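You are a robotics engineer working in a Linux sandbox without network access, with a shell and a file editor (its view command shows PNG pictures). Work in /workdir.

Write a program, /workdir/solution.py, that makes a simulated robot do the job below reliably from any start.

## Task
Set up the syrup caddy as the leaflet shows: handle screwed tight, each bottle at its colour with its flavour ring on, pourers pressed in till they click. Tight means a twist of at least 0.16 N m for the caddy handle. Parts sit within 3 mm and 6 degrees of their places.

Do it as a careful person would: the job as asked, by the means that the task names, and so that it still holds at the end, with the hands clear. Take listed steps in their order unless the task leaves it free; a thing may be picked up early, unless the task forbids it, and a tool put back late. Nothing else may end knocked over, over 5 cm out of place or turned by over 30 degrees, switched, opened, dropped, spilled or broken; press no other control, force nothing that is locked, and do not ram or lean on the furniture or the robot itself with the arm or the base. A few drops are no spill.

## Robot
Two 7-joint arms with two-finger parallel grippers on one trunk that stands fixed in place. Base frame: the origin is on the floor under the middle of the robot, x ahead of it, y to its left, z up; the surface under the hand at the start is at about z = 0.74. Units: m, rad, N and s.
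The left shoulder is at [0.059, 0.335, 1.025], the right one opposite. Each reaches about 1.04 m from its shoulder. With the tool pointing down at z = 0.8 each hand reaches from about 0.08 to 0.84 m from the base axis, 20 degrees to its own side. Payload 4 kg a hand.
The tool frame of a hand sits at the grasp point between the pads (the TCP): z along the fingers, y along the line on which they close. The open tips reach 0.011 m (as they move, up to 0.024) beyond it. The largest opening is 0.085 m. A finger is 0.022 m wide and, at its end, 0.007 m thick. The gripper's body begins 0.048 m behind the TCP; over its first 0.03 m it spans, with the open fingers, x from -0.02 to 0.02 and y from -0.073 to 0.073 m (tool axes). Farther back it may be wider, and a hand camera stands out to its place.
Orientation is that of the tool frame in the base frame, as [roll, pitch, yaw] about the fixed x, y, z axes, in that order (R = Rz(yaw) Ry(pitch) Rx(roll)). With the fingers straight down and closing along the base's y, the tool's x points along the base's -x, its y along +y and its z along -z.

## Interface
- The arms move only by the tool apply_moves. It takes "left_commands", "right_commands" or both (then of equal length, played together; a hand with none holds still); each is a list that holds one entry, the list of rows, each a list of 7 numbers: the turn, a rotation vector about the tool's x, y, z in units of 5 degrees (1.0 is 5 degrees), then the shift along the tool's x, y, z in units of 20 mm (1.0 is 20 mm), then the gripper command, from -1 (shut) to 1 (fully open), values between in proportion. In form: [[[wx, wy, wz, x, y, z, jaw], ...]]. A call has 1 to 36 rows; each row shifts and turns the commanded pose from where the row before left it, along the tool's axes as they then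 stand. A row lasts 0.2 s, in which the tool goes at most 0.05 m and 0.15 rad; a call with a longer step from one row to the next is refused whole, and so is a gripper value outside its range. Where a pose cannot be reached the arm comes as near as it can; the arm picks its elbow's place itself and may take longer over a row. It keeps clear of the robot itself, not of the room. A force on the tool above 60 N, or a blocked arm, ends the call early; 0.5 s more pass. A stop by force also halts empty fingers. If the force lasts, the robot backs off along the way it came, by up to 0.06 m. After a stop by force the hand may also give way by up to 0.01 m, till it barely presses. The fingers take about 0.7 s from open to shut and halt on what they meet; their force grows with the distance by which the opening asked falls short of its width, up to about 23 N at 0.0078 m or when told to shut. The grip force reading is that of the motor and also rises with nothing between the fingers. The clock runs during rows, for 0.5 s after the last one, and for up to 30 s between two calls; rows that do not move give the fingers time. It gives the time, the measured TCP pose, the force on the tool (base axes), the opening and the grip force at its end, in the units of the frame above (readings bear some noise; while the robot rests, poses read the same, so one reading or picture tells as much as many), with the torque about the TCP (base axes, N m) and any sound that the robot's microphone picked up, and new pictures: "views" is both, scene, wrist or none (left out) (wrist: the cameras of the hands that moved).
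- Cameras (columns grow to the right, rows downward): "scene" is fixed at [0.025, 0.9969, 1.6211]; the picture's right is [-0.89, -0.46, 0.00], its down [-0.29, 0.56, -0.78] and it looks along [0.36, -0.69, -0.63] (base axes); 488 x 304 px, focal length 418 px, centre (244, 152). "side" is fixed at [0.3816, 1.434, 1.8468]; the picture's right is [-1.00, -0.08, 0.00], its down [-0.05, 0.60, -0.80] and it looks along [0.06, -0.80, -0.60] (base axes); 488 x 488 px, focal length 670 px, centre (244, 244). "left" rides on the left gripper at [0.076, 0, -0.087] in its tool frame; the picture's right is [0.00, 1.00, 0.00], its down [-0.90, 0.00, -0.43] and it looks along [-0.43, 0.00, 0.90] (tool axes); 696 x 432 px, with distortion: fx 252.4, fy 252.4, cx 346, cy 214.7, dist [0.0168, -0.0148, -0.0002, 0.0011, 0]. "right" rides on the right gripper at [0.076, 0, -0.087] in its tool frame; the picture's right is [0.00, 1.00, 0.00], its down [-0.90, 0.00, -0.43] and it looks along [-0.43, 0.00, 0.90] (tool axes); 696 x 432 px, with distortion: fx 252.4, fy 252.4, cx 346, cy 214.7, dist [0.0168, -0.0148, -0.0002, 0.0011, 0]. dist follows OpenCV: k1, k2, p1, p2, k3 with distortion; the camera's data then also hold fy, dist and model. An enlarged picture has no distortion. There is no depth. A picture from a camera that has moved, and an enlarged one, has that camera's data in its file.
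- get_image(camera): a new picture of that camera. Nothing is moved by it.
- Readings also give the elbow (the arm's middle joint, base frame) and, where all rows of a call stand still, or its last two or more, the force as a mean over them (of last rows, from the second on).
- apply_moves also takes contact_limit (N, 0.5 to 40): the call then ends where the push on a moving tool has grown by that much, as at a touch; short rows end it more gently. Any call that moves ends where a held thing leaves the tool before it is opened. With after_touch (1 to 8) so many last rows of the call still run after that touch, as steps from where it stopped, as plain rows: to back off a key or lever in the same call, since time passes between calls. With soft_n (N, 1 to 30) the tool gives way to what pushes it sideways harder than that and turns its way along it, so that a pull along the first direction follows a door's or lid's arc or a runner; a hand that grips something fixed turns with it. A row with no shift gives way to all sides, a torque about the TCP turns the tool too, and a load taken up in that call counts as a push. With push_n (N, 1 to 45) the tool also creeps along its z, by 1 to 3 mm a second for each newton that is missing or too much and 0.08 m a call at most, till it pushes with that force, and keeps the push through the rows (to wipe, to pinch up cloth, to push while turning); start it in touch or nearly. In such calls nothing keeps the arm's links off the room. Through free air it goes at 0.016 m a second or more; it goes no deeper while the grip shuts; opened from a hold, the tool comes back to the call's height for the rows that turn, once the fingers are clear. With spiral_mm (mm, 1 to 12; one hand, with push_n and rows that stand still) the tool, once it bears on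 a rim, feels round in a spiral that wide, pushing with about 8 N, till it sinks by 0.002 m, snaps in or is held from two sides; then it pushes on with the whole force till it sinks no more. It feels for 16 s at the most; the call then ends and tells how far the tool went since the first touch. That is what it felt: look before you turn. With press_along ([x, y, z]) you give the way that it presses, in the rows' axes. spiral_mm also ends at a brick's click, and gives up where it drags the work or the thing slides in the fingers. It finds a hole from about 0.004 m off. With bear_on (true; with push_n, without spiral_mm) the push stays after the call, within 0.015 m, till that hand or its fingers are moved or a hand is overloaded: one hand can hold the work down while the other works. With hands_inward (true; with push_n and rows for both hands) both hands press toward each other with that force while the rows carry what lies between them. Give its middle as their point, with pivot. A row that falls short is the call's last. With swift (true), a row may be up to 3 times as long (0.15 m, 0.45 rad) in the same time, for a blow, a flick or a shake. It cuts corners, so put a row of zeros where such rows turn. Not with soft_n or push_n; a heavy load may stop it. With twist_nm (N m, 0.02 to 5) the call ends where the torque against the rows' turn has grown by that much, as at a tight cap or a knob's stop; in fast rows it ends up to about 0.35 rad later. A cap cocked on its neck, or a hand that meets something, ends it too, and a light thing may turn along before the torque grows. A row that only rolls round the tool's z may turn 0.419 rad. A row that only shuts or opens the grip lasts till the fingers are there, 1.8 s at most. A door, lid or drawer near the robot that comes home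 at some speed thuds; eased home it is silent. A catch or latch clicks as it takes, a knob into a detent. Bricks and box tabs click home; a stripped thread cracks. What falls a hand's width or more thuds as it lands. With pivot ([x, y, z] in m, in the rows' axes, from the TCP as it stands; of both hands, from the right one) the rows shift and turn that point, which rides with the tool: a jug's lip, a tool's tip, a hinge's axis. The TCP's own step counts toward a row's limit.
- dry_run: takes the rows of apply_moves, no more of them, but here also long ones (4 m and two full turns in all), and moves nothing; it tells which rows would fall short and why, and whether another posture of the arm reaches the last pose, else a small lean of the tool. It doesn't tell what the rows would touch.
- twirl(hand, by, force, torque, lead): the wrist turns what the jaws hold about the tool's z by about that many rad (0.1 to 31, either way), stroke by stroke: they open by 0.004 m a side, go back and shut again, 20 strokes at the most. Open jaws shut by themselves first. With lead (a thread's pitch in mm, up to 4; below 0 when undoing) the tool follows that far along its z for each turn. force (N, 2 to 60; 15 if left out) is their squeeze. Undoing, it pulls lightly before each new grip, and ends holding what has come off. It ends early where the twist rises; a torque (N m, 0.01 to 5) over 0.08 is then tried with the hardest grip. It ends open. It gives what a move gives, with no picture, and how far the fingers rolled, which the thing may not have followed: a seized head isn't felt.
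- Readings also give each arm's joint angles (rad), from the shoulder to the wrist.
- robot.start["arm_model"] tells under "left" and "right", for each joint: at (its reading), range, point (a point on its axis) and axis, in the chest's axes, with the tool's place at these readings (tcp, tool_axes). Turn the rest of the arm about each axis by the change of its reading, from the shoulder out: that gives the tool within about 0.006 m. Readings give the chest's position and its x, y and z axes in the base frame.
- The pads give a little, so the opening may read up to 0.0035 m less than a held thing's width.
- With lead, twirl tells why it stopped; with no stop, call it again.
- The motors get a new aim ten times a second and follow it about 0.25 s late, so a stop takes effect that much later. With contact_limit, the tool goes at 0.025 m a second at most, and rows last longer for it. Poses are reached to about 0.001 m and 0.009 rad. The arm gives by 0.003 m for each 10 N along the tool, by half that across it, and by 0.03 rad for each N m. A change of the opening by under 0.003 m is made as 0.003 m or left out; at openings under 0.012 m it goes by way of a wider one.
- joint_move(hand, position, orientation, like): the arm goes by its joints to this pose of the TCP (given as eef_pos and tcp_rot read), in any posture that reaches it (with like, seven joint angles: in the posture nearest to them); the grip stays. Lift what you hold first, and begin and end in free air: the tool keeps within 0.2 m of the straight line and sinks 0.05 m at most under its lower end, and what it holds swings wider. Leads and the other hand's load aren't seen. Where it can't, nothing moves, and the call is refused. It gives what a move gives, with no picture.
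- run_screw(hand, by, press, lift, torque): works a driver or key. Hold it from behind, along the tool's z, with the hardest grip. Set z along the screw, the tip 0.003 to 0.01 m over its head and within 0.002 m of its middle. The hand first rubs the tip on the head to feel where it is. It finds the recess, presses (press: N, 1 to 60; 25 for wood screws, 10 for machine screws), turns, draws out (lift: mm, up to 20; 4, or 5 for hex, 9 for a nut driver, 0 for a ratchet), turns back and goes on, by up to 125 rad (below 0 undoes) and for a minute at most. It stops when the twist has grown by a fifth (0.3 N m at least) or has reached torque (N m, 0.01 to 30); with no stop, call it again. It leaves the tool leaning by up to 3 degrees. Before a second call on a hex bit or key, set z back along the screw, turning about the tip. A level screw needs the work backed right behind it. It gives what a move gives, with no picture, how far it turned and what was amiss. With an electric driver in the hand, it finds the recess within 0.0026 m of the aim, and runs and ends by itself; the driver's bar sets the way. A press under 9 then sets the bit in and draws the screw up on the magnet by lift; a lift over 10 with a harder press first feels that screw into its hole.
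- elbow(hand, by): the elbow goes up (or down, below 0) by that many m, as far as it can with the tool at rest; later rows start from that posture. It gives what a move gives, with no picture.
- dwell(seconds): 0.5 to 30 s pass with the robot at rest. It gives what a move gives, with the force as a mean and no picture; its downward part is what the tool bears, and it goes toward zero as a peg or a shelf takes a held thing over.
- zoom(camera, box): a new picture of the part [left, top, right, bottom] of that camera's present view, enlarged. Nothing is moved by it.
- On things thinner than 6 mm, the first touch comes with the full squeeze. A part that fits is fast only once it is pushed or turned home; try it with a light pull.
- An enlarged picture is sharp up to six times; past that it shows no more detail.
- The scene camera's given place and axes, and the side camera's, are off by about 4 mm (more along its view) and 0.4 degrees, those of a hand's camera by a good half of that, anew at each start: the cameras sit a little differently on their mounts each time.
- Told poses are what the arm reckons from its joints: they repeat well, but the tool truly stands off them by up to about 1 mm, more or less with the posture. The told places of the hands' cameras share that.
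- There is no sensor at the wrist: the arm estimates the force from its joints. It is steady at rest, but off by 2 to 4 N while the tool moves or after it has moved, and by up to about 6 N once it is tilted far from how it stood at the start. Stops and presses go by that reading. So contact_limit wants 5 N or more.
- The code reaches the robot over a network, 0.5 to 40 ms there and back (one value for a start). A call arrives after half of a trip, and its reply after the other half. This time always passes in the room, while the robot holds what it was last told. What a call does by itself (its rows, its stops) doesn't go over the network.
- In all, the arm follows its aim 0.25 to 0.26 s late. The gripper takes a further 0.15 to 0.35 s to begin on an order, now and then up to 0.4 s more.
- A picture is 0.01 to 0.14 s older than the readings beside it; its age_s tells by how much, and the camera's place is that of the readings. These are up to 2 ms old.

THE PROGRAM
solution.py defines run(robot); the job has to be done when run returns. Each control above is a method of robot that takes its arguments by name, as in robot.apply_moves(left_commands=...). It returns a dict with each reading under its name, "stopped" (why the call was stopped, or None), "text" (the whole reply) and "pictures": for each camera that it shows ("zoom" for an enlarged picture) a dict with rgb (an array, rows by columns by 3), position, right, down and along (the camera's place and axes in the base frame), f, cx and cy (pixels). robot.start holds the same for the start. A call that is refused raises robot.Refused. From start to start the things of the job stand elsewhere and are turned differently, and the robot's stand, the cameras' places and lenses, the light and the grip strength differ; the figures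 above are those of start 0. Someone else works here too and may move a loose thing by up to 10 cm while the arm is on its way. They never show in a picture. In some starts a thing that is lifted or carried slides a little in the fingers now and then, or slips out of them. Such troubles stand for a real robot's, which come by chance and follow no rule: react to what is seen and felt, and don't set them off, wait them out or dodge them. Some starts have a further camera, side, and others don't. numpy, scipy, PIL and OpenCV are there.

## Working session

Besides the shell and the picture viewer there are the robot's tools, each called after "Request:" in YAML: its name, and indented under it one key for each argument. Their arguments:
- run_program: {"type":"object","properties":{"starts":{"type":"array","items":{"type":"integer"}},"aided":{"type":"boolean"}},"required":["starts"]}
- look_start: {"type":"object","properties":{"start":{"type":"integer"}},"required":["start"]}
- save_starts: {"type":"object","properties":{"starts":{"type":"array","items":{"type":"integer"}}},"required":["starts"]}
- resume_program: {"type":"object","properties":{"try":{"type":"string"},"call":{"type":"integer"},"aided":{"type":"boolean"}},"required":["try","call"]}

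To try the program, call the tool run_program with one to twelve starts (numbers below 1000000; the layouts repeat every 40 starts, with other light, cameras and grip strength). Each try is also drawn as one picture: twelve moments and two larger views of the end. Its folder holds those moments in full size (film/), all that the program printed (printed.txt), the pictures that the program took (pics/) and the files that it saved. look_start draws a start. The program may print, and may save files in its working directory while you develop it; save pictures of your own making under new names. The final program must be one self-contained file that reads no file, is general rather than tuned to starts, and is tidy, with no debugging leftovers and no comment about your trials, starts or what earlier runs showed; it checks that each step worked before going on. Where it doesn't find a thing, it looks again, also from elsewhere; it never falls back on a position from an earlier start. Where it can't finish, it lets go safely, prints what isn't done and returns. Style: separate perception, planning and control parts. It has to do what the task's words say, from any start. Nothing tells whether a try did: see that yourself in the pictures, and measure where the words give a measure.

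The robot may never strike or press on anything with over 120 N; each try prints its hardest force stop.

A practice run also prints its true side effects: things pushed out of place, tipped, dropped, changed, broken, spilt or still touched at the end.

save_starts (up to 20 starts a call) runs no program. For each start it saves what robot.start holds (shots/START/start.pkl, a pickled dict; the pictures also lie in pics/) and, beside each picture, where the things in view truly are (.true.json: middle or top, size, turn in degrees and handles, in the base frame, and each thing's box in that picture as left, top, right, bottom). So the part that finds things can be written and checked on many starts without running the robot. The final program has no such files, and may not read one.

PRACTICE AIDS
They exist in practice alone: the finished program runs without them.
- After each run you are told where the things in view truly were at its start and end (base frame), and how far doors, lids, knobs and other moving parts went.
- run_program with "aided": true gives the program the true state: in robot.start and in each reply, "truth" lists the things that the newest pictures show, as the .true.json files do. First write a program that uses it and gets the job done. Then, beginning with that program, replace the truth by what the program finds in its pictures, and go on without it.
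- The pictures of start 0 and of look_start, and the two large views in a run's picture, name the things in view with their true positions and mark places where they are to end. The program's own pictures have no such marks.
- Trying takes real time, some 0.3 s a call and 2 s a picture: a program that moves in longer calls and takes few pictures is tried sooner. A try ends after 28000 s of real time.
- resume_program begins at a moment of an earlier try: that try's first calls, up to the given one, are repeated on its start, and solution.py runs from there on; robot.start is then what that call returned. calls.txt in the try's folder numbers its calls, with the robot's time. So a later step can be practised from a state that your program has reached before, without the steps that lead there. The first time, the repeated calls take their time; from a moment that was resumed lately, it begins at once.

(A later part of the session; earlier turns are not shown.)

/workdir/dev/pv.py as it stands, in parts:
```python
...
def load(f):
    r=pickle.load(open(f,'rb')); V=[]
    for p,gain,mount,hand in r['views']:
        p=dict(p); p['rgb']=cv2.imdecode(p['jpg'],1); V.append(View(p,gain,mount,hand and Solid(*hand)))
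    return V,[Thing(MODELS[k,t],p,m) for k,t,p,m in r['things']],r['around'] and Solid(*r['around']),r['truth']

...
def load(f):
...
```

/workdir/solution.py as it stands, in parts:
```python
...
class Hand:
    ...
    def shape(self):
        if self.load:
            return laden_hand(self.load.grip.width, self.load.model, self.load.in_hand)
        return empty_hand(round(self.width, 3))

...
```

View /workdir/tmp/sheet307.png

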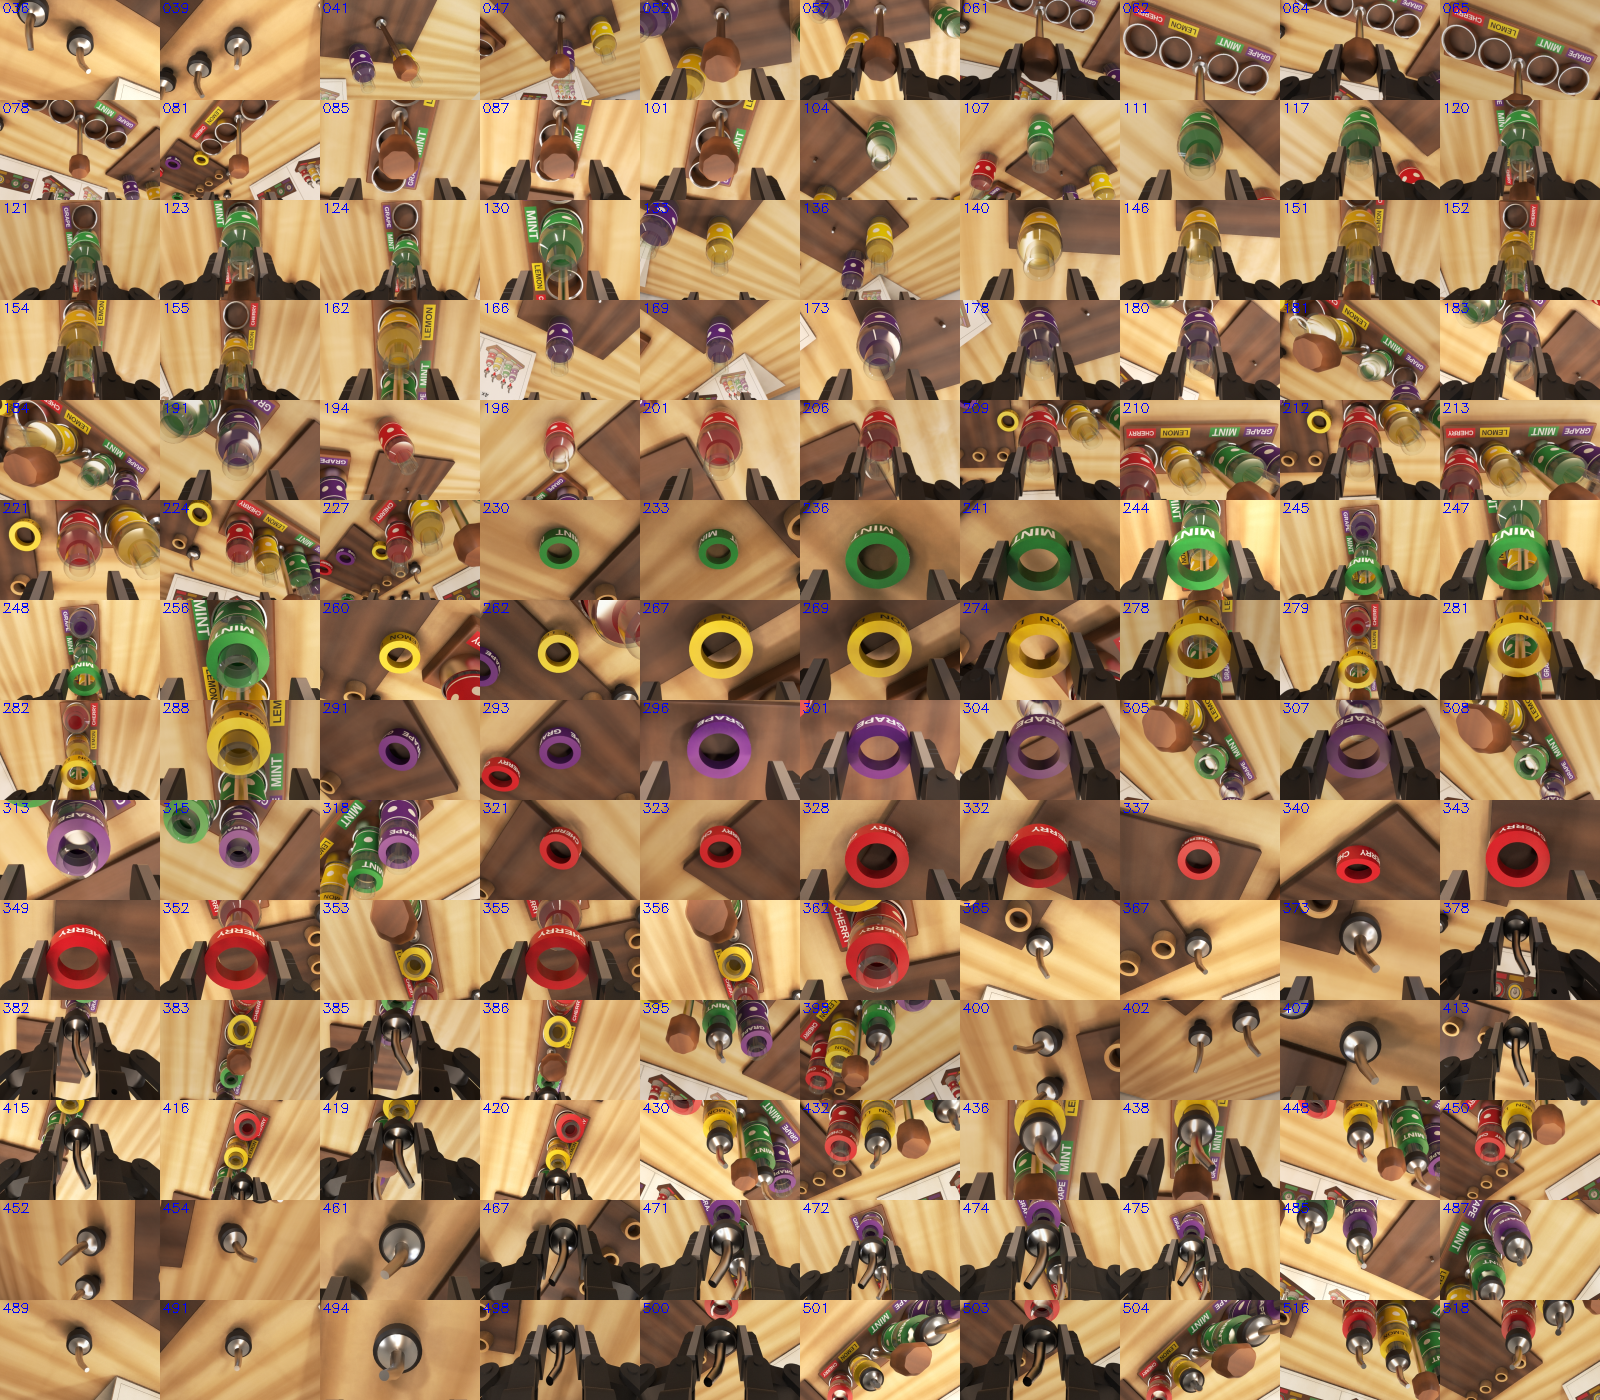

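Request:
run_program:
  starts: [312,313,314,315,316,317,318,319,332,333,334,335]
  aided: false

```text
start 312: the program ran to its end; ended at 1228 s after 499 calls; force stops 0; side effects: none; picture: runs/040_start312/film.png
truly, at the start (base frame, m): grape syrup bottle middle [0.784, 0.119, 0.762], turned 17.0 degrees; grape flavour ring middle [0.545, -0.252, 0.747], turned -112.0 degrees; mint syrup bottle middle [0.576, 0.404, 0.798], turned -78.0 degrees; mint flavour ring middle [0.677, -0.437, 0.747], turned 56.0 degrees; lemon syrup bottle middle [0.704, 0.355, 0.809], turned -84.0 degrees; lemon flavour ring middle [0.641, -0.198, 0.758], turned -86.0 degrees; cherry syrup bottle middle [0.576, 0.179, 0.809], turned -47.0 degrees; cherry flavour ring middle [0.55, -0.35, 0.747], turned -126.0 degrees; caddy handle middle [0.653, 0.283, 0.831], turned -84.0 degrees; pourer middle [0.724, -0.103, 0.755], turned -171.0 degrees; pourer middle [0.738, -0.23, 0.787], turned -26.0 degrees; pourer middle [0.782, -0.303, 0.776], turned 161.0 degrees; pourer middle [0.765, -0.375, 0.787], turned 148.0 degrees; syrup caddy middle [0.63, 0.0, 0.762], turned -90.0 degrees; bottle board middle [0.653, 0.283, 0.752], turned -84.0 degrees; pourer board middle [0.668, -0.277, 0.754], turned -86.0 degrees
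truly, at the end (base frame, m): grape syrup bottle middle [0.638, 0.097, 0.818], turned 93.0 degrees; grape flavour ring middle [0.637, 0.097, 0.85], turned -71.0 degrees; mint syrup bottle middle [0.638, 0.041, 0.818], turned -100.0 degrees; mint flavour ring middle [0.638, 0.041, 0.85], turned 85.0 degrees; lemon syrup bottle middle [0.637, -0.039, 0.818], turned -147.0 degrees; lemon flavour ring middle [0.637, -0.039, 0.85], turned -57.0 degrees; cherry syrup bottle middle [0.638, -0.095, 0.818], turned 7.0 degrees; cherry flavour ring middle [0.638, -0.095, 0.85], turned 2.0 degrees; caddy handle middle [0.638, 0.001, 0.84], turned -77.0 degrees; pourer middle [0.638, -0.095, 0.895], turned -91.0 degrees; pourer middle [0.638, 0.041, 0.895], turned -90.0 degrees; pourer middle [0.638, 0.097, 0.895], turned -89.0 degrees; pourer middle [0.637, -0.039, 0.895], turned -91.0 degrees; cocktail napkin middle [0.455, 0.648, 0.755], its own corners [[0.432, 0.67, 0.744], [0.421, 0.77, 0.741], [0.444, 0.586, 0.773], [0.537, 0.602, 0.74]], 32% lying open; bottle board middle [0.653, 0.283, 0.752], turned -84.0 degrees; pourer board middle [0.668, -0.277, 0.754], turned -86.0 degrees
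The caddy is set up.

start 313: the program ran to its end; ended at 1296 s after 544 calls; force stops 0; side effects: none; picture: runs/040_start313/film.png
truly, at the start (base frame, m): grape syrup bottle middle [0.725, 0.209, 0.798], turned 81.0 degrees; grape flavour ring middle [0.572, -0.108, 0.758], turned -35.0 degrees; mint syrup bottle middle [0.495, 0.393, 0.762], turned -73.0 degrees; mint flavour ring middle [0.633, -0.276, 0.756], turned 54.0 degrees; lemon syrup bottle middle [0.706, 0.469, 0.809], turned -72.0 degrees; lemon flavour ring middle [0.643, -0.085, 0.758], turned -89.0 degrees; cherry syrup bottle middle [0.666, 0.286, 0.809], turned -149.0 degrees; cherry flavour ring middle [0.56, -0.238, 0.756], turned -21.0 degrees; caddy handle middle [0.671, 0.388, 0.831], turned -72.0 degrees; pourer middle [0.779, -0.083, 0.776], turned -81.0 degrees; pourer middle [0.78, -0.144, 0.776], turned 126.0 degrees; pourer middle [0.742, -0.206, 0.787], turned 9.0 degrees; pourer middle [0.712, -0.319, 0.776], turned -30.0 degrees; syrup caddy middle [0.63, 0.1, 0.762], turned -90.0 degrees; bottle board middle [0.671, 0.388, 0.752], turned -72.0 degrees; pourer board middle [0.666, -0.165, 0.754], turned -89.0 degrees
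truly, at the end (base frame, m): grape syrup bottle middle [0.637, 0.196, 0.818], turned 107.0 degrees; grape flavour ring middle [0.637, 0.196, 0.85], turned 17.0 degrees; mint syrup bottle middle [0.637, 0.141, 0.818], turned 10.0 degrees; mint flavour ring middle [0.637, 0.141, 0.85], turned -66.0 degrees; lemon syrup bottle middle [0.638, 0.061, 0.818], turned 119.0 degrees; lemon flavour ring middle [0.638, 0.061, 0.85], turned 171.0 degrees; cherry syrup bottle middle [0.637, 0.004, 0.818], turned -175.0 degrees; cherry flavour ring middle [0.637, 0.004, 0.85], turned -15.0 degrees; caddy handle middle [0.637, 0.1, 0.84], turned -63.0 degrees; pourer middle [0.637, 0.196, 0.895], turned -89.0 degrees; pourer middle [0.637, 0.004, 0.895], turned -89.0 degrees; pourer middle [0.638, 0.061, 0.895], turned -89.0 degrees; pourer middle [0.637, 0.141, 0.895], turned -90.0 degrees; bottle board middle [0.671, 0.389, 0.752], turned -72.0 degrees
Setback: the cherry ring is no longer where it was
The caddy is set up.

start 314: the program ran to its end; ended at 1189 s after 493 calls; force stops 0; side effects: none; picture: runs/040_start314/film.png
truly, at the start (base frame, m): grape syrup bottle middle [0.681, 0.241, 0.762], turned -176.0 degrees; grape flavour ring middle [0.544, -0.084, 0.758], turned -87.0 degrees; mint syrup bottle middle [0.447, 0.504, 0.762], turned -91.0 degrees; mint flavour ring middle [0.613, -0.295, 0.747], turned 154.0 degrees; lemon syrup bottle middle [0.683, 0.484, 0.809], turned -90.0 degrees; lemon flavour ring middle [0.591, -0.028, 0.758], turned -87.0 degrees; cherry syrup bottle middle [0.489, 0.317, 0.798], turned -48.0 degrees; cherry flavour ring middle [0.523, -0.151, 0.758], turned 32.0 degrees; caddy handle middle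 [0.625, 0.418, 0.831], turned -90.0 degrees; pourer middle [0.711, -0.029, 0.787], turned -159.0 degrees; pourer middle [0.728, -0.108, 0.776], turned -144.0 degrees; pourer middle [0.643, -0.202, 0.787], turned 153.0 degrees; pourer middle [0.756, -0.253, 0.776], turned 109.0 degrees; syrup caddy middle [0.58, 0.15, 0.762], turned -90.0 degrees; bottle board middle [0.625, 0.418, 0.752], turned -90.0 degrees; pourer board middle [0.617, -0.108, 0.754], turned -87.0 degrees
truly, at the end (base frame, m): grape syrup bottle middle [0.587, 0.246, 0.818], turned -82.0 degrees; grape flavour ring middle [0.588, 0.246, 0.85], turned -26.0 degrees; mint syrup bottle middle [0.587, 0.191, 0.818], turned -167.0 degrees; mint flavour ring middle [0.587, 0.191, 0.85], turned 131.0 degrees; lemon syrup bottle middle [0.588, 0.111, 0.818], turned -129.0 degrees; lemon flavour ring middle [0.587, 0.111, 0.85], turned -46.0 degrees; cherry syrup bottle middle [0.587, 0.054, 0.818], turned -41.0 degrees; cherry flavour ring middle [0.587, 0.054, 0.85], turned 62.0 degrees; caddy handle middle [0.587, 0.15, 0.84], turned -141.0 degrees; pourer middle [0.588, 0.111, 0.895], turned -89.0 degrees; pourer middle [0.587, 0.246, 0.895], turned -90.0 degrees; pourer middle [0.587, 0.191, 0.895], turned -89.0 degrees; pourer middle [0.587, 0.054, 0.895], turned -89.0 degrees; bottle board middle [0.625, 0.418, 0.752], turned -90.0 degrees; syrup caddy middle [0.58, 0.15, 0.762], turned -90.0 degrees
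The caddy is set up.

start 315: the program ran to its end; ended at 1231 s after 500 calls; force stops 0; side effects: none; picture: runs/040_start315/film.png
truly, at the start (base frame, m): grape syrup bottle middle [0.626, 0.24, 0.798], turned -92.0 degrees; grape flavour ring middle [0.534, -0.112, 0.758], turned 109.0 degrees; mint syrup bottle middle [0.436, 0.439, 0.798], turned -19.0 degrees; mint flavour ring middle [0.578, -0.286, 0.747], turned 127.0 degrees; lemon syrup bottle middle [0.637, 0.499, 0.809], turned -90.0 degrees; lemon flavour ring middle [0.556, -0.047, 0.758], turned -91.0 degrees; cherry syrup bottle middle [0.521, 0.393, 0.809], turned 114.0 degrees; cherry flavour ring middle [0.434, -0.177, 0.747], turned 107.0 degrees; caddy handle middle [0.579, 0.433, 0.831], turned -90.0 degrees; pourer middle [0.659, -0.034, 0.787], turned 67.0 degrees; pourer middle [0.674, -0.172, 0.787], turned -173.0 degrees; pourer middle [0.61, -0.194, 0.787], turned 167.0 degrees; pourer middle [0.672, -0.228, 0.787], turned 64.0 degrees; pourer board middle [0.577, -0.129, 0.754], turned -91.0 degrees; syrup caddy middle [0.53, 0.15, 0.762], turned -90.0 degrees; bottle board middle [0.579, 0.433, 0.752], turned -90.0 degrees
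truly, at the end (base frame, m): grape syrup bottle middle [0.538, 0.246, 0.818], turned -108.0 degrees; grape flavour ring middle [0.538, 0.246, 0.85], turned 140.0 degrees; mint syrup bottle middle [0.538, 0.19, 0.818], turned 63.0 degrees; mint flavour ring middle [0.538, 0.19, 0.85], turned 130.0 degrees; lemon syrup bottle middle [0.537, 0.111, 0.818], turned -150.0 degrees; lemon flavour ring middle [0.536, 0.111, 0.85], turned -98.0 degrees; cherry syrup bottle middle [0.537, 0.055, 0.818], turned 71.0 degrees; cherry flavour ring middle [0.537, 0.055, 0.85], turned 147.0 degrees; caddy handle middle [0.537, 0.15, 0.84], turned -126.0 degrees; pourer middle [0.537, 0.111, 0.895], turned -90.0 degrees; pourer middle [0.537, 0.055, 0.895], turned -91.0 degrees; pourer middle [0.538, 0.19, 0.895], turned -90.0 degrees; pourer middle [0.538, 0.246, 0.895], turned -91.0 degrees; bottle board middle [0.579, 0.433, 0.752], turned -90.0 degrees; syrup caddy middle [0.53, 0.15, 0.762], turned -90.0 degrees; pourer board middle [0.577, -0.129, 0.754], turned -91.0 degrees
The caddy is set up.

start 316: the program ran to its end; ended at 1172 s after 469 calls; force stops 0; side effects: none; picture: runs/040_start316/film.png
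truly, at the start (base frame, m): grape syrup bottle middle [0.733, 0.246, 0.809], turned 138.0 degrees; grape flavour ring middle [0.583, -0.204, 0.758], turned -91.0 degrees; mint syrup bottle middle [0.61, 0.479, 0.798], turned 163.0 degrees; mint flavour ring middle [0.603, -0.351, 0.754], turned -112.0 degrees; lemon syrup bottle middle [0.711, 0.387, 0.809], turned -93.0 degrees; lemon flavour ring middle [0.634, -0.151, 0.758], turned -91.0 degrees; cherry syrup bottle middle [0.549, 0.311, 0.809], turned -129.0 degrees; cherry flavour ring middle [0.532, -0.277, 0.747], turned 160.0 degrees; caddy handle middle [0.649, 0.325, 0.831], turned -93.0 degrees; pourer middle [0.77, -0.142, 0.776], turned 120.0 degrees; pourer middle [0.814, -0.2, 0.755], turned 80.0 degrees; pourer middle [0.765, -0.274, 0.776], turned 128.0 degrees; pourer middle [0.666, -0.305, 0.787], turned -136.0 degrees; pourer board middle [0.655, -0.232, 0.754], turned -91.0 degrees; bottle board middle [0.649, 0.325, 0.752], turned -93.0 degrees; syrup caddy middle [0.63, 0.05, 0.762], turned -90.0 degrees
truly, at the end (base frame, m): grape syrup bottle middle [0.638, 0.146, 0.818], turned 153.0 degrees; grape flavour ring middle [0.638, 0.146, 0.85], turned -93.0 degrees; mint syrup bottle middle [0.639, 0.09, 0.818], turned -106.0 degrees; mint flavour ring middle [0.638, 0.09, 0.85], turned -140.0 degrees; lemon syrup bottle middle [0.637, 0.01, 0.818], turned -108.0 degrees; lemon flavour ring middle [0.637, 0.01, 0.85], turned -62.0 degrees; cherry syrup bottle middle [0.638, -0.046, 0.818], turned -78.0 degrees; cherry flavour ring middle [0.638, -0.046, 0.85], turned -123.0 degrees; caddy handle middle [0.638, 0.05, 0.84], turned -140.0 degrees; pourer middle [0.638, 0.146, 0.895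], turned -88.0 degrees; pourer middle [0.638, -0.046, 0.895], turned -90.0 degrees; pourer middle [0.637, 0.01, 0.895], turned -90.0 degrees; pourer middle [0.639, 0.09, 0.895], turned -89.0 degrees; bottle board middle [0.649, 0.325, 0.752], turned -93.0 degrees; cocktail napkin middle [0.455, 0.698, 0.755], its own corners [[0.432, 0.72, 0.744], [0.421, 0.82, 0.741], [0.444, 0.636, 0.773], [0.537, 0.652, 0.74]], 32% lying open; pourer board middle [0.655, -0.232, 0.754], turned -91.0 degrees
The caddy is set up.

start 317: the program ran to its end; ended at 1290 s after 580 calls; force stops 0; side effects: none; picture: runs/040_start317/film.png
truly, at the start (base frame, m): grape syrup bottle middle [0.624, 0.247, 0.809], turned -76.0 degrees; grape flavour ring middle [0.53, -0.169, 0.754], turned -99.0 degrees; mint syrup bottle middle [0.421, 0.357, 0.762], turned 94.0 degrees; mint flavour ring middle [0.599, -0.277, 0.758], turned -9.0 degrees; lemon syrup bottle middle [0.654, 0.381, 0.809], turned -88.0 degrees; lemon flavour ring middle [0.619, -0.144, 0.758], turned -88.0 degrees; cherry syrup bottle middle [0.556, 0.258, 0.809], turned -180.0 degrees; cherry flavour ring middle [0.498, -0.251, 0.747], turned -86.0 degrees; caddy handle middle [0.598, 0.313, 0.831], turned -88.0 degrees; pourer middle [0.673, -0.143, 0.787], turned -72.0 degrees; pourer middle [0.733, -0.186, 0.787], turned -25.0 degrees; pourer middle [0.807, -0.245, 0.755], turned 94.0 degrees; pourer middle [0.654, -0.375, 0.776], turned -39.0 degrees; bottle board middle [0.598, 0.313, 0.752], turned -88.0 degrees; syrup caddy middle [0.58, 0.05, 0.762], turned -90.0 degrees; pourer board middle [0.643, -0.224, 0.754], turned -88.0 degrees
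truly, at the end (base frame, m): grape syrup bottle middle [0.588, 0.146, 0.818], turned -80.0 degrees; grape flavour ring middle [0.588, 0.146, 0.85], turned -38.0 degrees; mint syrup bottle middle [0.587, 0.09, 0.818], turned 11.0 degrees; mint flavour ring middle [0.587, 0.09, 0.85], turned 32.0 degrees; lemon syrup bottle middle [0.588, 0.01, 0.818], turned -54.0 degrees; lemon flavour ring middle [0.588, 0.01, 0.85], turned -9.0 degrees; cherry syrup bottle middle [0.588, -0.046, 0.818], turned -21.0 degrees; cherry flavour ring middle [0.588, -0.046, 0.85], turned 41.0 degrees; caddy handle middle [0.587, 0.05, 0.84], turned -90.0 degrees; pourer middle [0.588, 0.01, 0.895], turned -92.0 degrees; pourer middle [0.588, 0.146, 0.895], turned -90.0 degrees; pourer middle [0.588, -0.046, 0.895], turned -92.0 degrees; pourer middle [0.587, 0.09, 0.895], turned -91.0 degrees; bottle board middle [0.598, 0.313, 0.752], turned -88.0 degrees; cocktail napkin middle [0.405, 0.698, 0.755], its own corners [[0.382, 0.72, 0.744], [0.371, 0.82, 0.741], [0.394, 0.636, 0.773], [0.487, 0.652, 0.74]], 32% lying open; pourer board middle [0.643, -0.224, 0.754], turned -88.0 degrees
The caddy is set up.

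start 318: the program ran to its end; ended at 1388 s after 526 calls; force stops 0; side effects: none; picture: runs/040_start318/film.png
truly, at the start (base frame, m): grape syrup bottle middle [0.746, 0.21, 0.809], turned -86.0 degrees; grape flavour ring middle [0.564, -0.221, 0.758], turned 20.0 degrees; mint syrup bottle middle [0.6, 0.4, 0.798], turned -127.0 degrees; mint flavour ring middle [0.659, -0.416, 0.747], turned -1.0 degrees; lemon syrup bottle middle [0.738, 0.341, 0.809], turned -86.0 degrees; lemon flavour ring middle [0.632, -0.211, 0.758], turned 20.0 degrees; cherry syrup bottle middle [0.534, 0.231, 0.798], turned -98.0 degrees; cherry flavour ring middle [0.586, -0.283, 0.758], turned -94.0 degrees; caddy handle middle [0.684, 0.272, 0.831], turned -86.0 degrees; pourer middle [0.76, -0.191, 0.787], turned 136.0 degrees; pourer middle [0.716, -0.238, 0.788], turned -94.0 degrees; pourer middle [0.809, -0.276, 0.776], turned 35.0 degrees; pourer middle [0.819, -0.333, 0.776], turned -171.0 degrees; pourer board middle [0.659, -0.261, 0.754], turned -94.0 degrees; syrup caddy middle [0.63, 0.0, 0.762], turned -90.0 degrees; bottle board middle [0.684, 0.272, 0.752], turned -86.0 degrees
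truly, at the end (base frame, m): grape syrup bottle middle [0.637, 0.098, 0.818], turned 83.0 degrees; grape flavour ring middle [0.637, 0.098, 0.85], turned -119.0 degrees; mint syrup bottle middle [0.636, 0.041, 0.818], turned 173.0 degrees; mint flavour ring middle [0.636, 0.041, 0.85], turned 57.0 degrees; lemon syrup bottle middle [0.636, -0.039, 0.818], turned -87.0 degrees; lemon flavour ring middle [0.636, -0.039, 0.85], turned 55.0 degrees; cherry syrup bottle middle [0.636, -0.095, 0.818], turned -103.0 degrees; cherry flavour ring middle [0.636, -0.095, 0.85], turned -87.0 degrees; caddy handle middle [0.637, 0.001, 0.84], turned -85.0 degrees; pourer middle [0.636, -0.039, 0.895], turned -89.0 degrees; pourer middle [0.636, 0.041, 0.895], turned -89.0 degrees; pourer middle [0.637, 0.098, 0.895], turned -93.0 degrees; pourer middle [0.636, -0.095, 0.895], turned -89.0 degrees; cocktail napkin middle [0.455, 0.648, 0.755], its own corners [[0.432, 0.67, 0.744], [0.421, 0.77, 0.741], [0.444, 0.586, 0.773], [0.537, 0.602, 0.74]], 32% lying open; pourer board middle [0.66, -0.261, 0.754], turned -94.0 degrees; bottle board middle [0.684, 0.272, 0.752], turned -86.0 degrees
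The caddy is set up.

start 319: the program ran to its end; ended at 1097 s after 449 calls; force stops 0; side effects: none; picture: runs/040_start319/film.png
truly, at the start (base frame, m): grape syrup bottle middle [0.672, 0.342, 0.809], turned -81.0 degrees; grape flavour ring middle [0.563, -0.097, 0.758], turned -91.0 degrees; mint syrup bottle middle [0.474, 0.491, 0.798], turned 123.0 degrees; mint flavour ring middle [0.585, -0.206, 0.758], turned -180.0 degrees; lemon syrup bottle middle [0.664, 0.492, 0.809], turned -96.0 degrees; lemon flavour ring middle [0.584, -0.025, 0.758], turned -47.0 degrees; cherry syrup bottle middle [0.492, 0.278, 0.798], turned 61.0 degrees; cherry flavour ring middle [0.562, -0.151, 0.758], turned -91.0 degrees; caddy handle middle [0.599, 0.432, 0.831], turned -96.0 degrees; pourer middle [0.692, -0.011, 0.776], turned 162.0 degrees; pourer middle [0.682, -0.07, 0.787], turned -74.0 degrees; pourer middle [0.773, -0.117, 0.776], turned -175.0 degrees; pourer middle [0.683, -0.177, 0.787], turned -78.0 degrees; pourer board middle [0.635, -0.125, 0.754], turned -91.0 degrees; syrup caddy middle [0.58, 0.15, 0.762], turned -90.0 degrees; bottle board middle [0.599, 0.432, 0.752], turned -96.0 degrees
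truly, at the end (base frame, m): grape syrup bottle middle [0.587, 0.246, 0.818], turned -104.0 degrees; grape flavour ring middle [0.587, 0.246, 0.85], turned -32.0 degrees; mint syrup bottle middle [0.587, 0.19, 0.818], turned -110.0 degrees; mint flavour ring middle [0.587, 0.19, 0.85], turned -177.0 degrees; lemon syrup bottle middle [0.586, 0.11, 0.818], turned -135.0 degrees; lemon flavour ring middle [0.586, 0.11, 0.85], turned 0.0 degrees; cherry syrup bottle middle [0.586, 0.054, 0.818], turned 75.0 degrees; cherry flavour ring middle [0.586, 0.054, 0.85], turned -82.0 degrees; caddy handle middle [0.587, 0.15, 0.84], turned -143.0 degrees; pourer middle [0.587, 0.246, 0.895], turned -89.0 degrees; pourer middle [0.586, 0.11, 0.895], turned -89.0 degrees; pourer middle [0.586, 0.054, 0.895], turned -90.0 degrees; pourer middle [0.587, 0.19, 0.895], turned -89.0 degrees; bottle board middle [0.599, 0.432, 0.752], turned -96.0 degrees; syrup caddy middle [0.58, 0.15, 0.762], turned -90.0 degrees
The caddy is set up.

start 332: the program ran to its end; ended at 1363 s after 559 calls; force stops 0; side effects: none; picture: runs/040_start332/film.png
truly, at the start (base frame, m): grape syrup bottle middle [0.726, 0.308, 0.809], turned -150.0 degrees; grape flavour ring middle [0.566, -0.194, 0.758], turned -96.0 degrees; mint syrup bottle middle [0.541, 0.482, 0.762], turned 3.0 degrees; mint flavour ring middle [0.615, -0.27, 0.758], turned 86.0 degrees; lemon syrup bottle middle [0.69, 0.389, 0.809], turned -84.0 degrees; lemon flavour ring middle [0.622, -0.146, 0.758], turned -96.0 degrees; cherry syrup bottle middle [0.625, 0.259, 0.809], turned -13.0 degrees; cherry flavour ring middle [0.56, -0.248, 0.758], turned -96.0 degrees; caddy handle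 middle [0.639, 0.318, 0.831], turned -84.0 degrees; pourer middle [0.745, -0.085, 0.776], turned 60.0 degrees; pourer middle [0.814, -0.206, 0.75], turned -100.0 degrees; pourer middle [0.686, -0.262, 0.788], turned -96.0 degrees; pourer middle [0.803, -0.318, 0.776], turned -162.0 degrees; syrup caddy middle [0.63, 0.05, 0.762], turned -90.0 degrees; bottle board middle [0.639, 0.318, 0.752], turned -84.0 degrees; pourer board middle [0.635, -0.229, 0.754], turned -96.0 degrees
truly, at the end (base frame, m): grape syrup bottle middle [0.636, 0.146, 0.818], turned -151.0 degrees; grape flavour ring middle [0.636, 0.146, 0.85], turned -84.0 degrees; mint syrup bottle middle [0.637, 0.091, 0.818], turned 19.0 degrees; mint flavour ring middle [0.637, 0.091, 0.85], turned 79.0 degrees; lemon syrup bottle middle [0.637, 0.01, 0.818], turned 65.0 degrees; lemon flavour ring middle [0.637, 0.01, 0.85], turned 79.0 degrees; cherry syrup bottle middle [0.637, -0.045, 0.818], turned -62.0 degrees; cherry flavour ring middle [0.637, -0.045, 0.85], turned -125.0 degrees; caddy handle middle [0.637, 0.05, 0.84], turned -133.0 degrees; pourer middle [0.637, 0.01, 0.895], turned -89.0 degrees; pourer middle [0.637, -0.045, 0.895], turned -90.0 degrees; pourer middle [0.637, 0.091, 0.895], turned -89.0 degrees; pourer middle [0.636, 0.146, 0.895], turned -92.0 degrees; bottle board middle [0.639, 0.318, 0.752], turned -84.0 degrees; pourer board middle [0.634, -0.228, 0.754], turned -96.0 degrees; cocktail napkin middle [0.455, 0.698, 0.755], its own corners [[0.432, 0.72, 0.744], [0.421, 0.82, 0.741], [0.444, 0.636, 0.773], [0.537, 0.652, 0.74]], 32% lying open
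The caddy is set up.

start 333: the program ran to its end; ended at 1164 s after 484 calls; force stops 0; side effects: none; picture: runs/040_start333/film.png
truly, at the start (base frame, m): grape syrup bottle middle [0.642, 0.33, 0.809], turned 13.0 degrees; grape flavour ring middle [0.46, -0.145, 0.758], turned 48.0 degrees; mint syrup bottle middle [0.463, 0.5, 0.798], turned -90.0 degrees; mint flavour ring middle [0.578, -0.337, 0.747], turned -156.0 degrees; lemon syrup bottle middle [0.633, 0.434, 0.809], turned -90.0 degrees; lemon flavour ring middle [0.537, -0.083, 0.758], turned -94.0 degrees; cherry syrup bottle middle [0.505, 0.272, 0.809], turned -160.0 degrees; cherry flavour ring middle [0.49, -0.252, 0.758], turned 119.0 degrees; caddy handle middle [0.575, 0.368, 0.831], turned -90.0 degrees; pourer middle [0.66, -0.012, 0.751], turned -58.0 degrees; pourer middle [0.67, -0.136, 0.776], turned 163.0 degrees; pourer middle [0.713, -0.237, 0.776], turned -109.0 degrees; pourer middle [0.672, -0.337, 0.776], turned -60.0 degrees; pourer board middle [0.553, -0.165, 0.754], turned -94.0 degrees; syrup caddy middle [0.53, 0.1, 0.762], turned -90.0 degrees; bottle board middle [0.575, 0.368, 0.752], turned -90.0 degrees
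truly, at the end (base frame, m): grape syrup bottle middle [0.537, 0.196, 0.818], turned 6.0 degrees; grape flavour ring middle [0.537, 0.196, 0.85], turned 108.0 degrees; mint syrup bottle middle [0.536, 0.14, 0.818], turned 22.0 degrees; mint flavour ring middle [0.536, 0.14, 0.85], turned -113.0 degrees; lemon syrup bottle middle [0.536, 0.06, 0.818], turned -98.0 degrees; lemon flavour ring middle [0.536, 0.06, 0.85], turned -96.0 degrees; cherry syrup bottle middle [0.536, 0.005, 0.818], turned 30.0 degrees; cherry flavour ring middle [0.536, 0.004, 0.85], turned -8.0 degrees; caddy handle middle [0.537, 0.1, 0.84], turned -151.0 degrees; pourer middle [0.536, 0.005, 0.895], turned -90.0 degrees; pourer middle [0.536, 0.14, 0.895], turned -90.0 degrees; pourer middle [0.537, 0.196, 0.895], turned -90.0 degrees; pourer middle [0.536, 0.06, 0.895], turned -91.0 degrees; bottle board middle [0.575, 0.368, 0.752], turned -90.0 degrees; pourer board middle [0.553, -0.165, 0.754], turned -94.0 degrees; syrup caddy middle [0.53, 0.1, 0.762], turned -90.0 degrees
The caddy is set up.

start 334: the program ran to its end; ended at 1073 s after 450 calls; force stops 0; side effects: none; picture: runs/040_start334/film.png
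truly, at the start (base frame, m): grape syrup bottle middle [0.677, 0.124, 0.798], turned -92.0 degrees; grape flavour ring middle [0.41, -0.246, 0.747], turned -124.0 degrees; mint syrup bottle middle [0.431, 0.284, 0.798], turned -14.0 degrees; mint flavour ring middle [0.577, -0.4, 0.756], turned 70.0 degrees; lemon syrup bottle middle [0.633, 0.334, 0.809], turned -90.0 degrees; lemon flavour ring middle [0.552, -0.195, 0.758], turned -34.0 degrees; cherry syrup bottle middle [0.559, 0.172, 0.809], turned 166.0 degrees; cherry flavour ring middle [0.453, -0.362, 0.747], turned -130.0 degrees; caddy handle middle [0.575, 0.268, 0.831], turned -90.0 degrees; pourer middle [0.621, -0.193, 0.787], turned 151.0 degrees; pourer middle [0.64, -0.266, 0.788], turned -94.0 degrees; pourer middle [0.637, -0.32, 0.788], turned -94.0 degrees; pourer middle [0.66, -0.397, 0.787], turned 154.0 degrees; syrup caddy middle [0.53, 0.0, 0.762], turned -90.0 degrees; bottle board middle [0.575, 0.268, 0.752], turned -90.0 degrees; pourer board middle [0.584, -0.289, 0.754], turned -94.0 degrees
truly, at the end (base frame, m): grape syrup bottle middle [0.537, 0.097, 0.818], turned -97.0 degrees; grape flavour ring middle [0.537, 0.096, 0.85], turned 170.0 degrees; mint syrup bottle middle [0.537, 0.04, 0.818], turned -11.0 degrees; mint flavour ring middle [0.536, 0.04, 0.85], turned 88.0 degrees; lemon syrup bottle middle [0.537, -0.04, 0.818], turned -129.0 degrees; lemon flavour ring middle [0.537, -0.04, 0.85], turned 0.0 degrees; cherry syrup bottle middle [0.537, -0.096, 0.818], turned 168.0 degrees; cherry flavour ring middle [0.536, -0.096, 0.85], turned -98.0 degrees; caddy handle middle [0.537, 0.0, 0.84], turned -130.0 degrees; pourer middle [0.537, 0.04, 0.895], turned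 -90.0 degrees; pourer middle [0.537, 0.097, 0.895], turned -90.0 degrees; pourer middle [0.537, -0.04, 0.895], turned -89.0 degrees; pourer middle [0.537, -0.096, 0.895], turned -90.0 degrees; bottle board middle [0.575, 0.268, 0.752], turned -90.0 degrees; pourer board middle [0.584, -0.289, 0.754], turned -94.0 degrees; cocktail napkin middle [0.355, 0.648, 0.755], its own corners [[0.332, 0.67, 0.744], [0.321, 0.77, 0.741], [0.344, 0.586, 0.773], [0.437, 0.602, 0.74]], 32% lying open
The caddy is set up.

start 335: the program ran to its end; ended at 1126 s after 477 calls; force stops 0; side effects: none; picture: runs/040_start335/film.png
truly, at the start (base frame, m): grape syrup bottle middle [0.629, 0.333, 0.809], turned 167.0 degrees; grape flavour ring middle [0.44, -0.133, 0.747], turned -2.0 degrees; mint syrup bottle middle [0.531, 0.447, 0.809], turned 72.0 degrees; mint flavour ring middle [0.527, -0.288, 0.754], turned 164.0 degrees; lemon syrup bottle middle [0.626, 0.425, 0.809], turned -101.0 degrees; lemon flavour ring middle [0.553, -0.087, 0.758], turned -90.0 degrees; cherry syrup bottle middle [0.442, 0.299, 0.809], turned 48.0 degrees; cherry flavour ring middle [0.503, -0.195, 0.758], turned -90.0 degrees; caddy handle middle [0.556, 0.371, 0.831], turned -101.0 degrees; pourer middle [0.607, -0.094, 0.787], turned -123.0 degrees; pourer middle [0.733, -0.145, 0.755], turned -86.0 degrees; pourer middle [0.664, -0.212, 0.787], turned 149.0 degrees; pourer middle [0.602, -0.305, 0.776], turned -2.0 degrees; pourer board middle [0.575, -0.168, 0.754], turned -90.0 degrees; syrup caddy middle [0.53, 0.1, 0.762], turned -90.0 degrees; bottle board middle [0.556, 0.371, 0.752], turned -101.0 degrees
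truly, at the end (base frame, m): grape syrup bottle middle [0.537, 0.196, 0.818], turned 141.0 degrees; grape flavour ring middle [0.537, 0.196, 0.85], turned 28.0 degrees; mint syrup bottle middle [0.536, 0.14, 0.818], turned 124.0 degrees; mint flavour ring middle [0.536, 0.14, 0.85], turned 152.0 degrees; lemon syrup bottle middle [0.537, 0.061, 0.818], turned -120.0 degrees; lemon flavour ring middle [0.537, 0.061, 0.85], turned -98.0 degrees; cherry syrup bottle middle [0.536, 0.004, 0.818], turned -86.0 degrees; cherry flavour ring middle [0.536, 0.004, 0.85], turned -176.0 degrees; caddy handle middle [0.537, 0.1, 0.84], turned -152.0 degrees; pourer middle [0.537, 0.061, 0.895], turned -90.0 degrees; pourer middle [0.536, 0.004, 0.895], turned -91.0 degrees; pourer middle [0.537, 0.196, 0.895], turned -90.0 degrees; pourer middle [0.536, 0.14, 0.895], turned -89.0 degrees; bottle board middle [0.556, 0.371, 0.752], turned -101.0 degrees; pourer board middle [0.575, -0.168, 0.754], turned -90.0 degrees; syrup caddy middle [0.53, 0.1, 0.762], turned -90.0 degrees
The caddy is set up.
```

```bash
cd /workdir && cat > tmp/ends2.py <<'EOF'
import sys, glob, cv2, json, numpy as np
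tiles=[]
for s in [312,313,314,315,316,317,318,319,332,333,334,335]:
    fs=sorted(glob.glob(f'runs/040_start{s}/pics/*zoom.png'))
    focal=lambda f: json.load(open(f[:-4]+'.json')).get('f', 0)
    wide=[f for f in fs if focal(f)<450] or fs
    im=cv2.imread(wide[-1]); h,w=im.shape[:2]
    im=cv2.resize(im[int(h*0.12):int(h*0.98), int(w*0.2):int(w*0.85)],(400,330),interpolation=cv2.INTER_AREA)
    cv2.putText(im,f'{s} {wide[-1][-12:-9]}/{fs[-1][-12:-9]}',(5,22),0,0.6,(0,0,0),2)
    tiles.append(im)
cv2.imwrite('tmp/ends_c.png',np.vstack([np.hstack(tiles[i:i+4]) for i in range(0,12,4)]))
EOF
python3 tmp/ends2.py; cmp solution.py runs/040_start335/solution.py && cmp solution.py runs/039_start300/solution.py && echo "solution.py is the file that was run"; grep -h Setback runs/039_*/printed.txt runs/040_*/printed.txt | sort | uniq -c
```

```text
solution.py is the file that was run
      1 Setback: the arm did not arrive: stopped (right hand): the held thing left the tool; the commanded pose is now the measured one
      1 Setback: the cherry bottle slipped out of the fingers
      1 Setback: the cherry ring is no longer where it was
      1 Setback: the handle slipped out of the fingers
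      1 Setback: the lemon ring is no longer where it was
      3 Setback: the mint bottle slipped out of the fingers
      1 Setback: the mint ring is no longer where it was
```

View /workdir/tmp/ends_c.png

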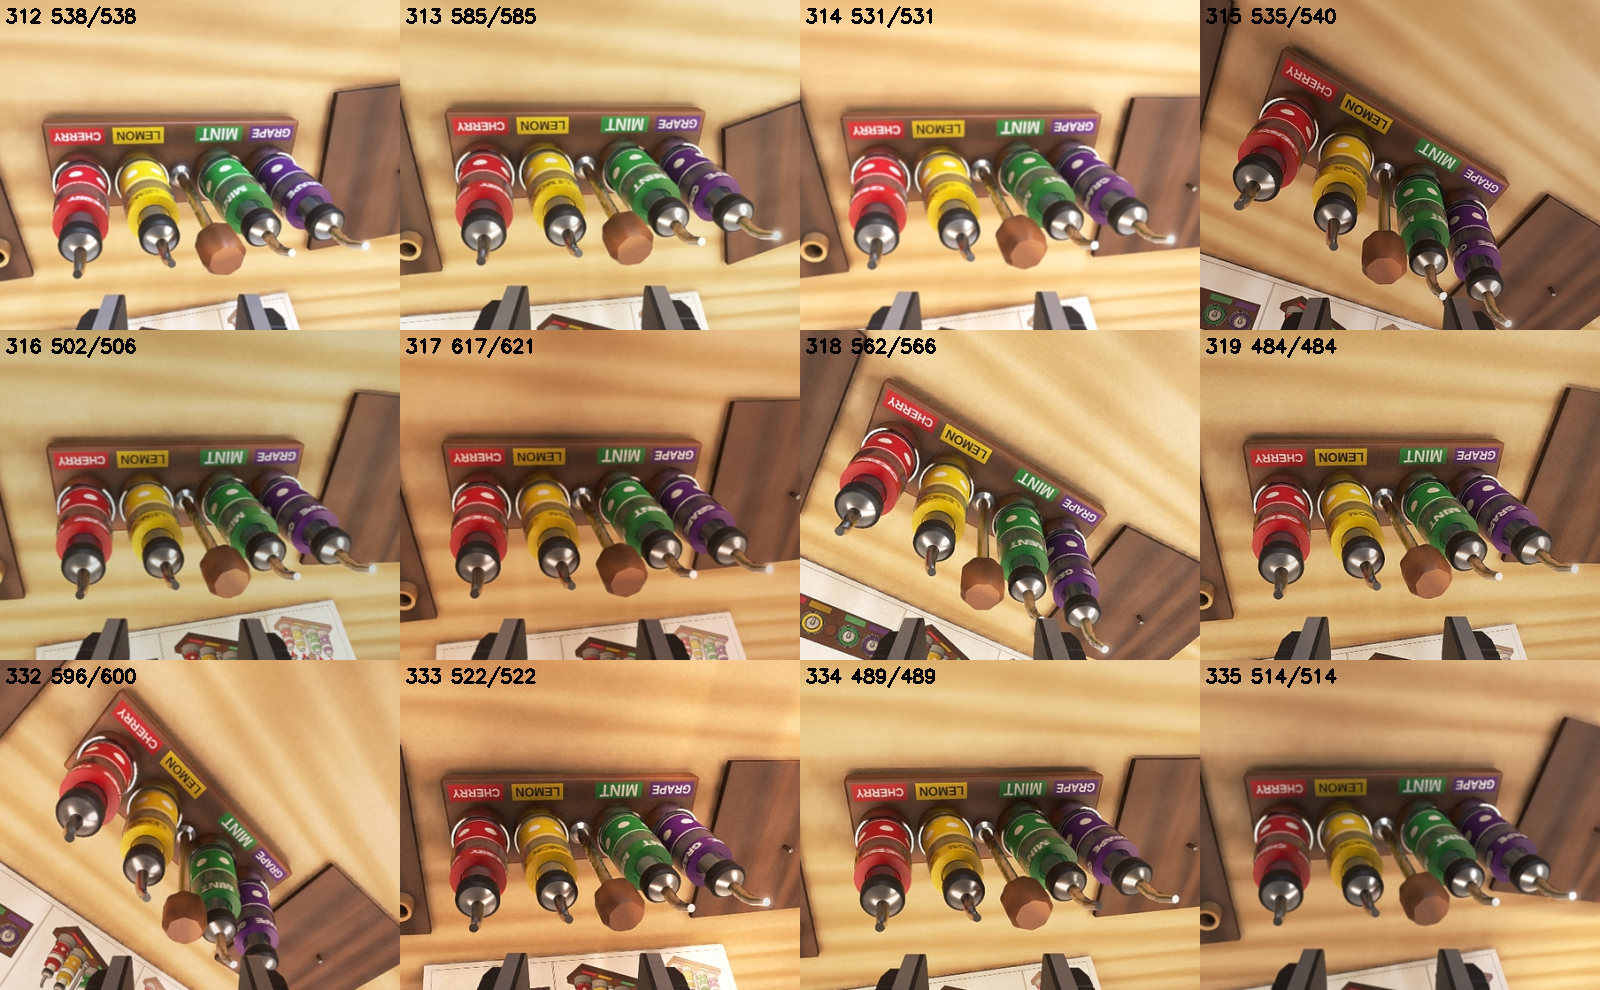

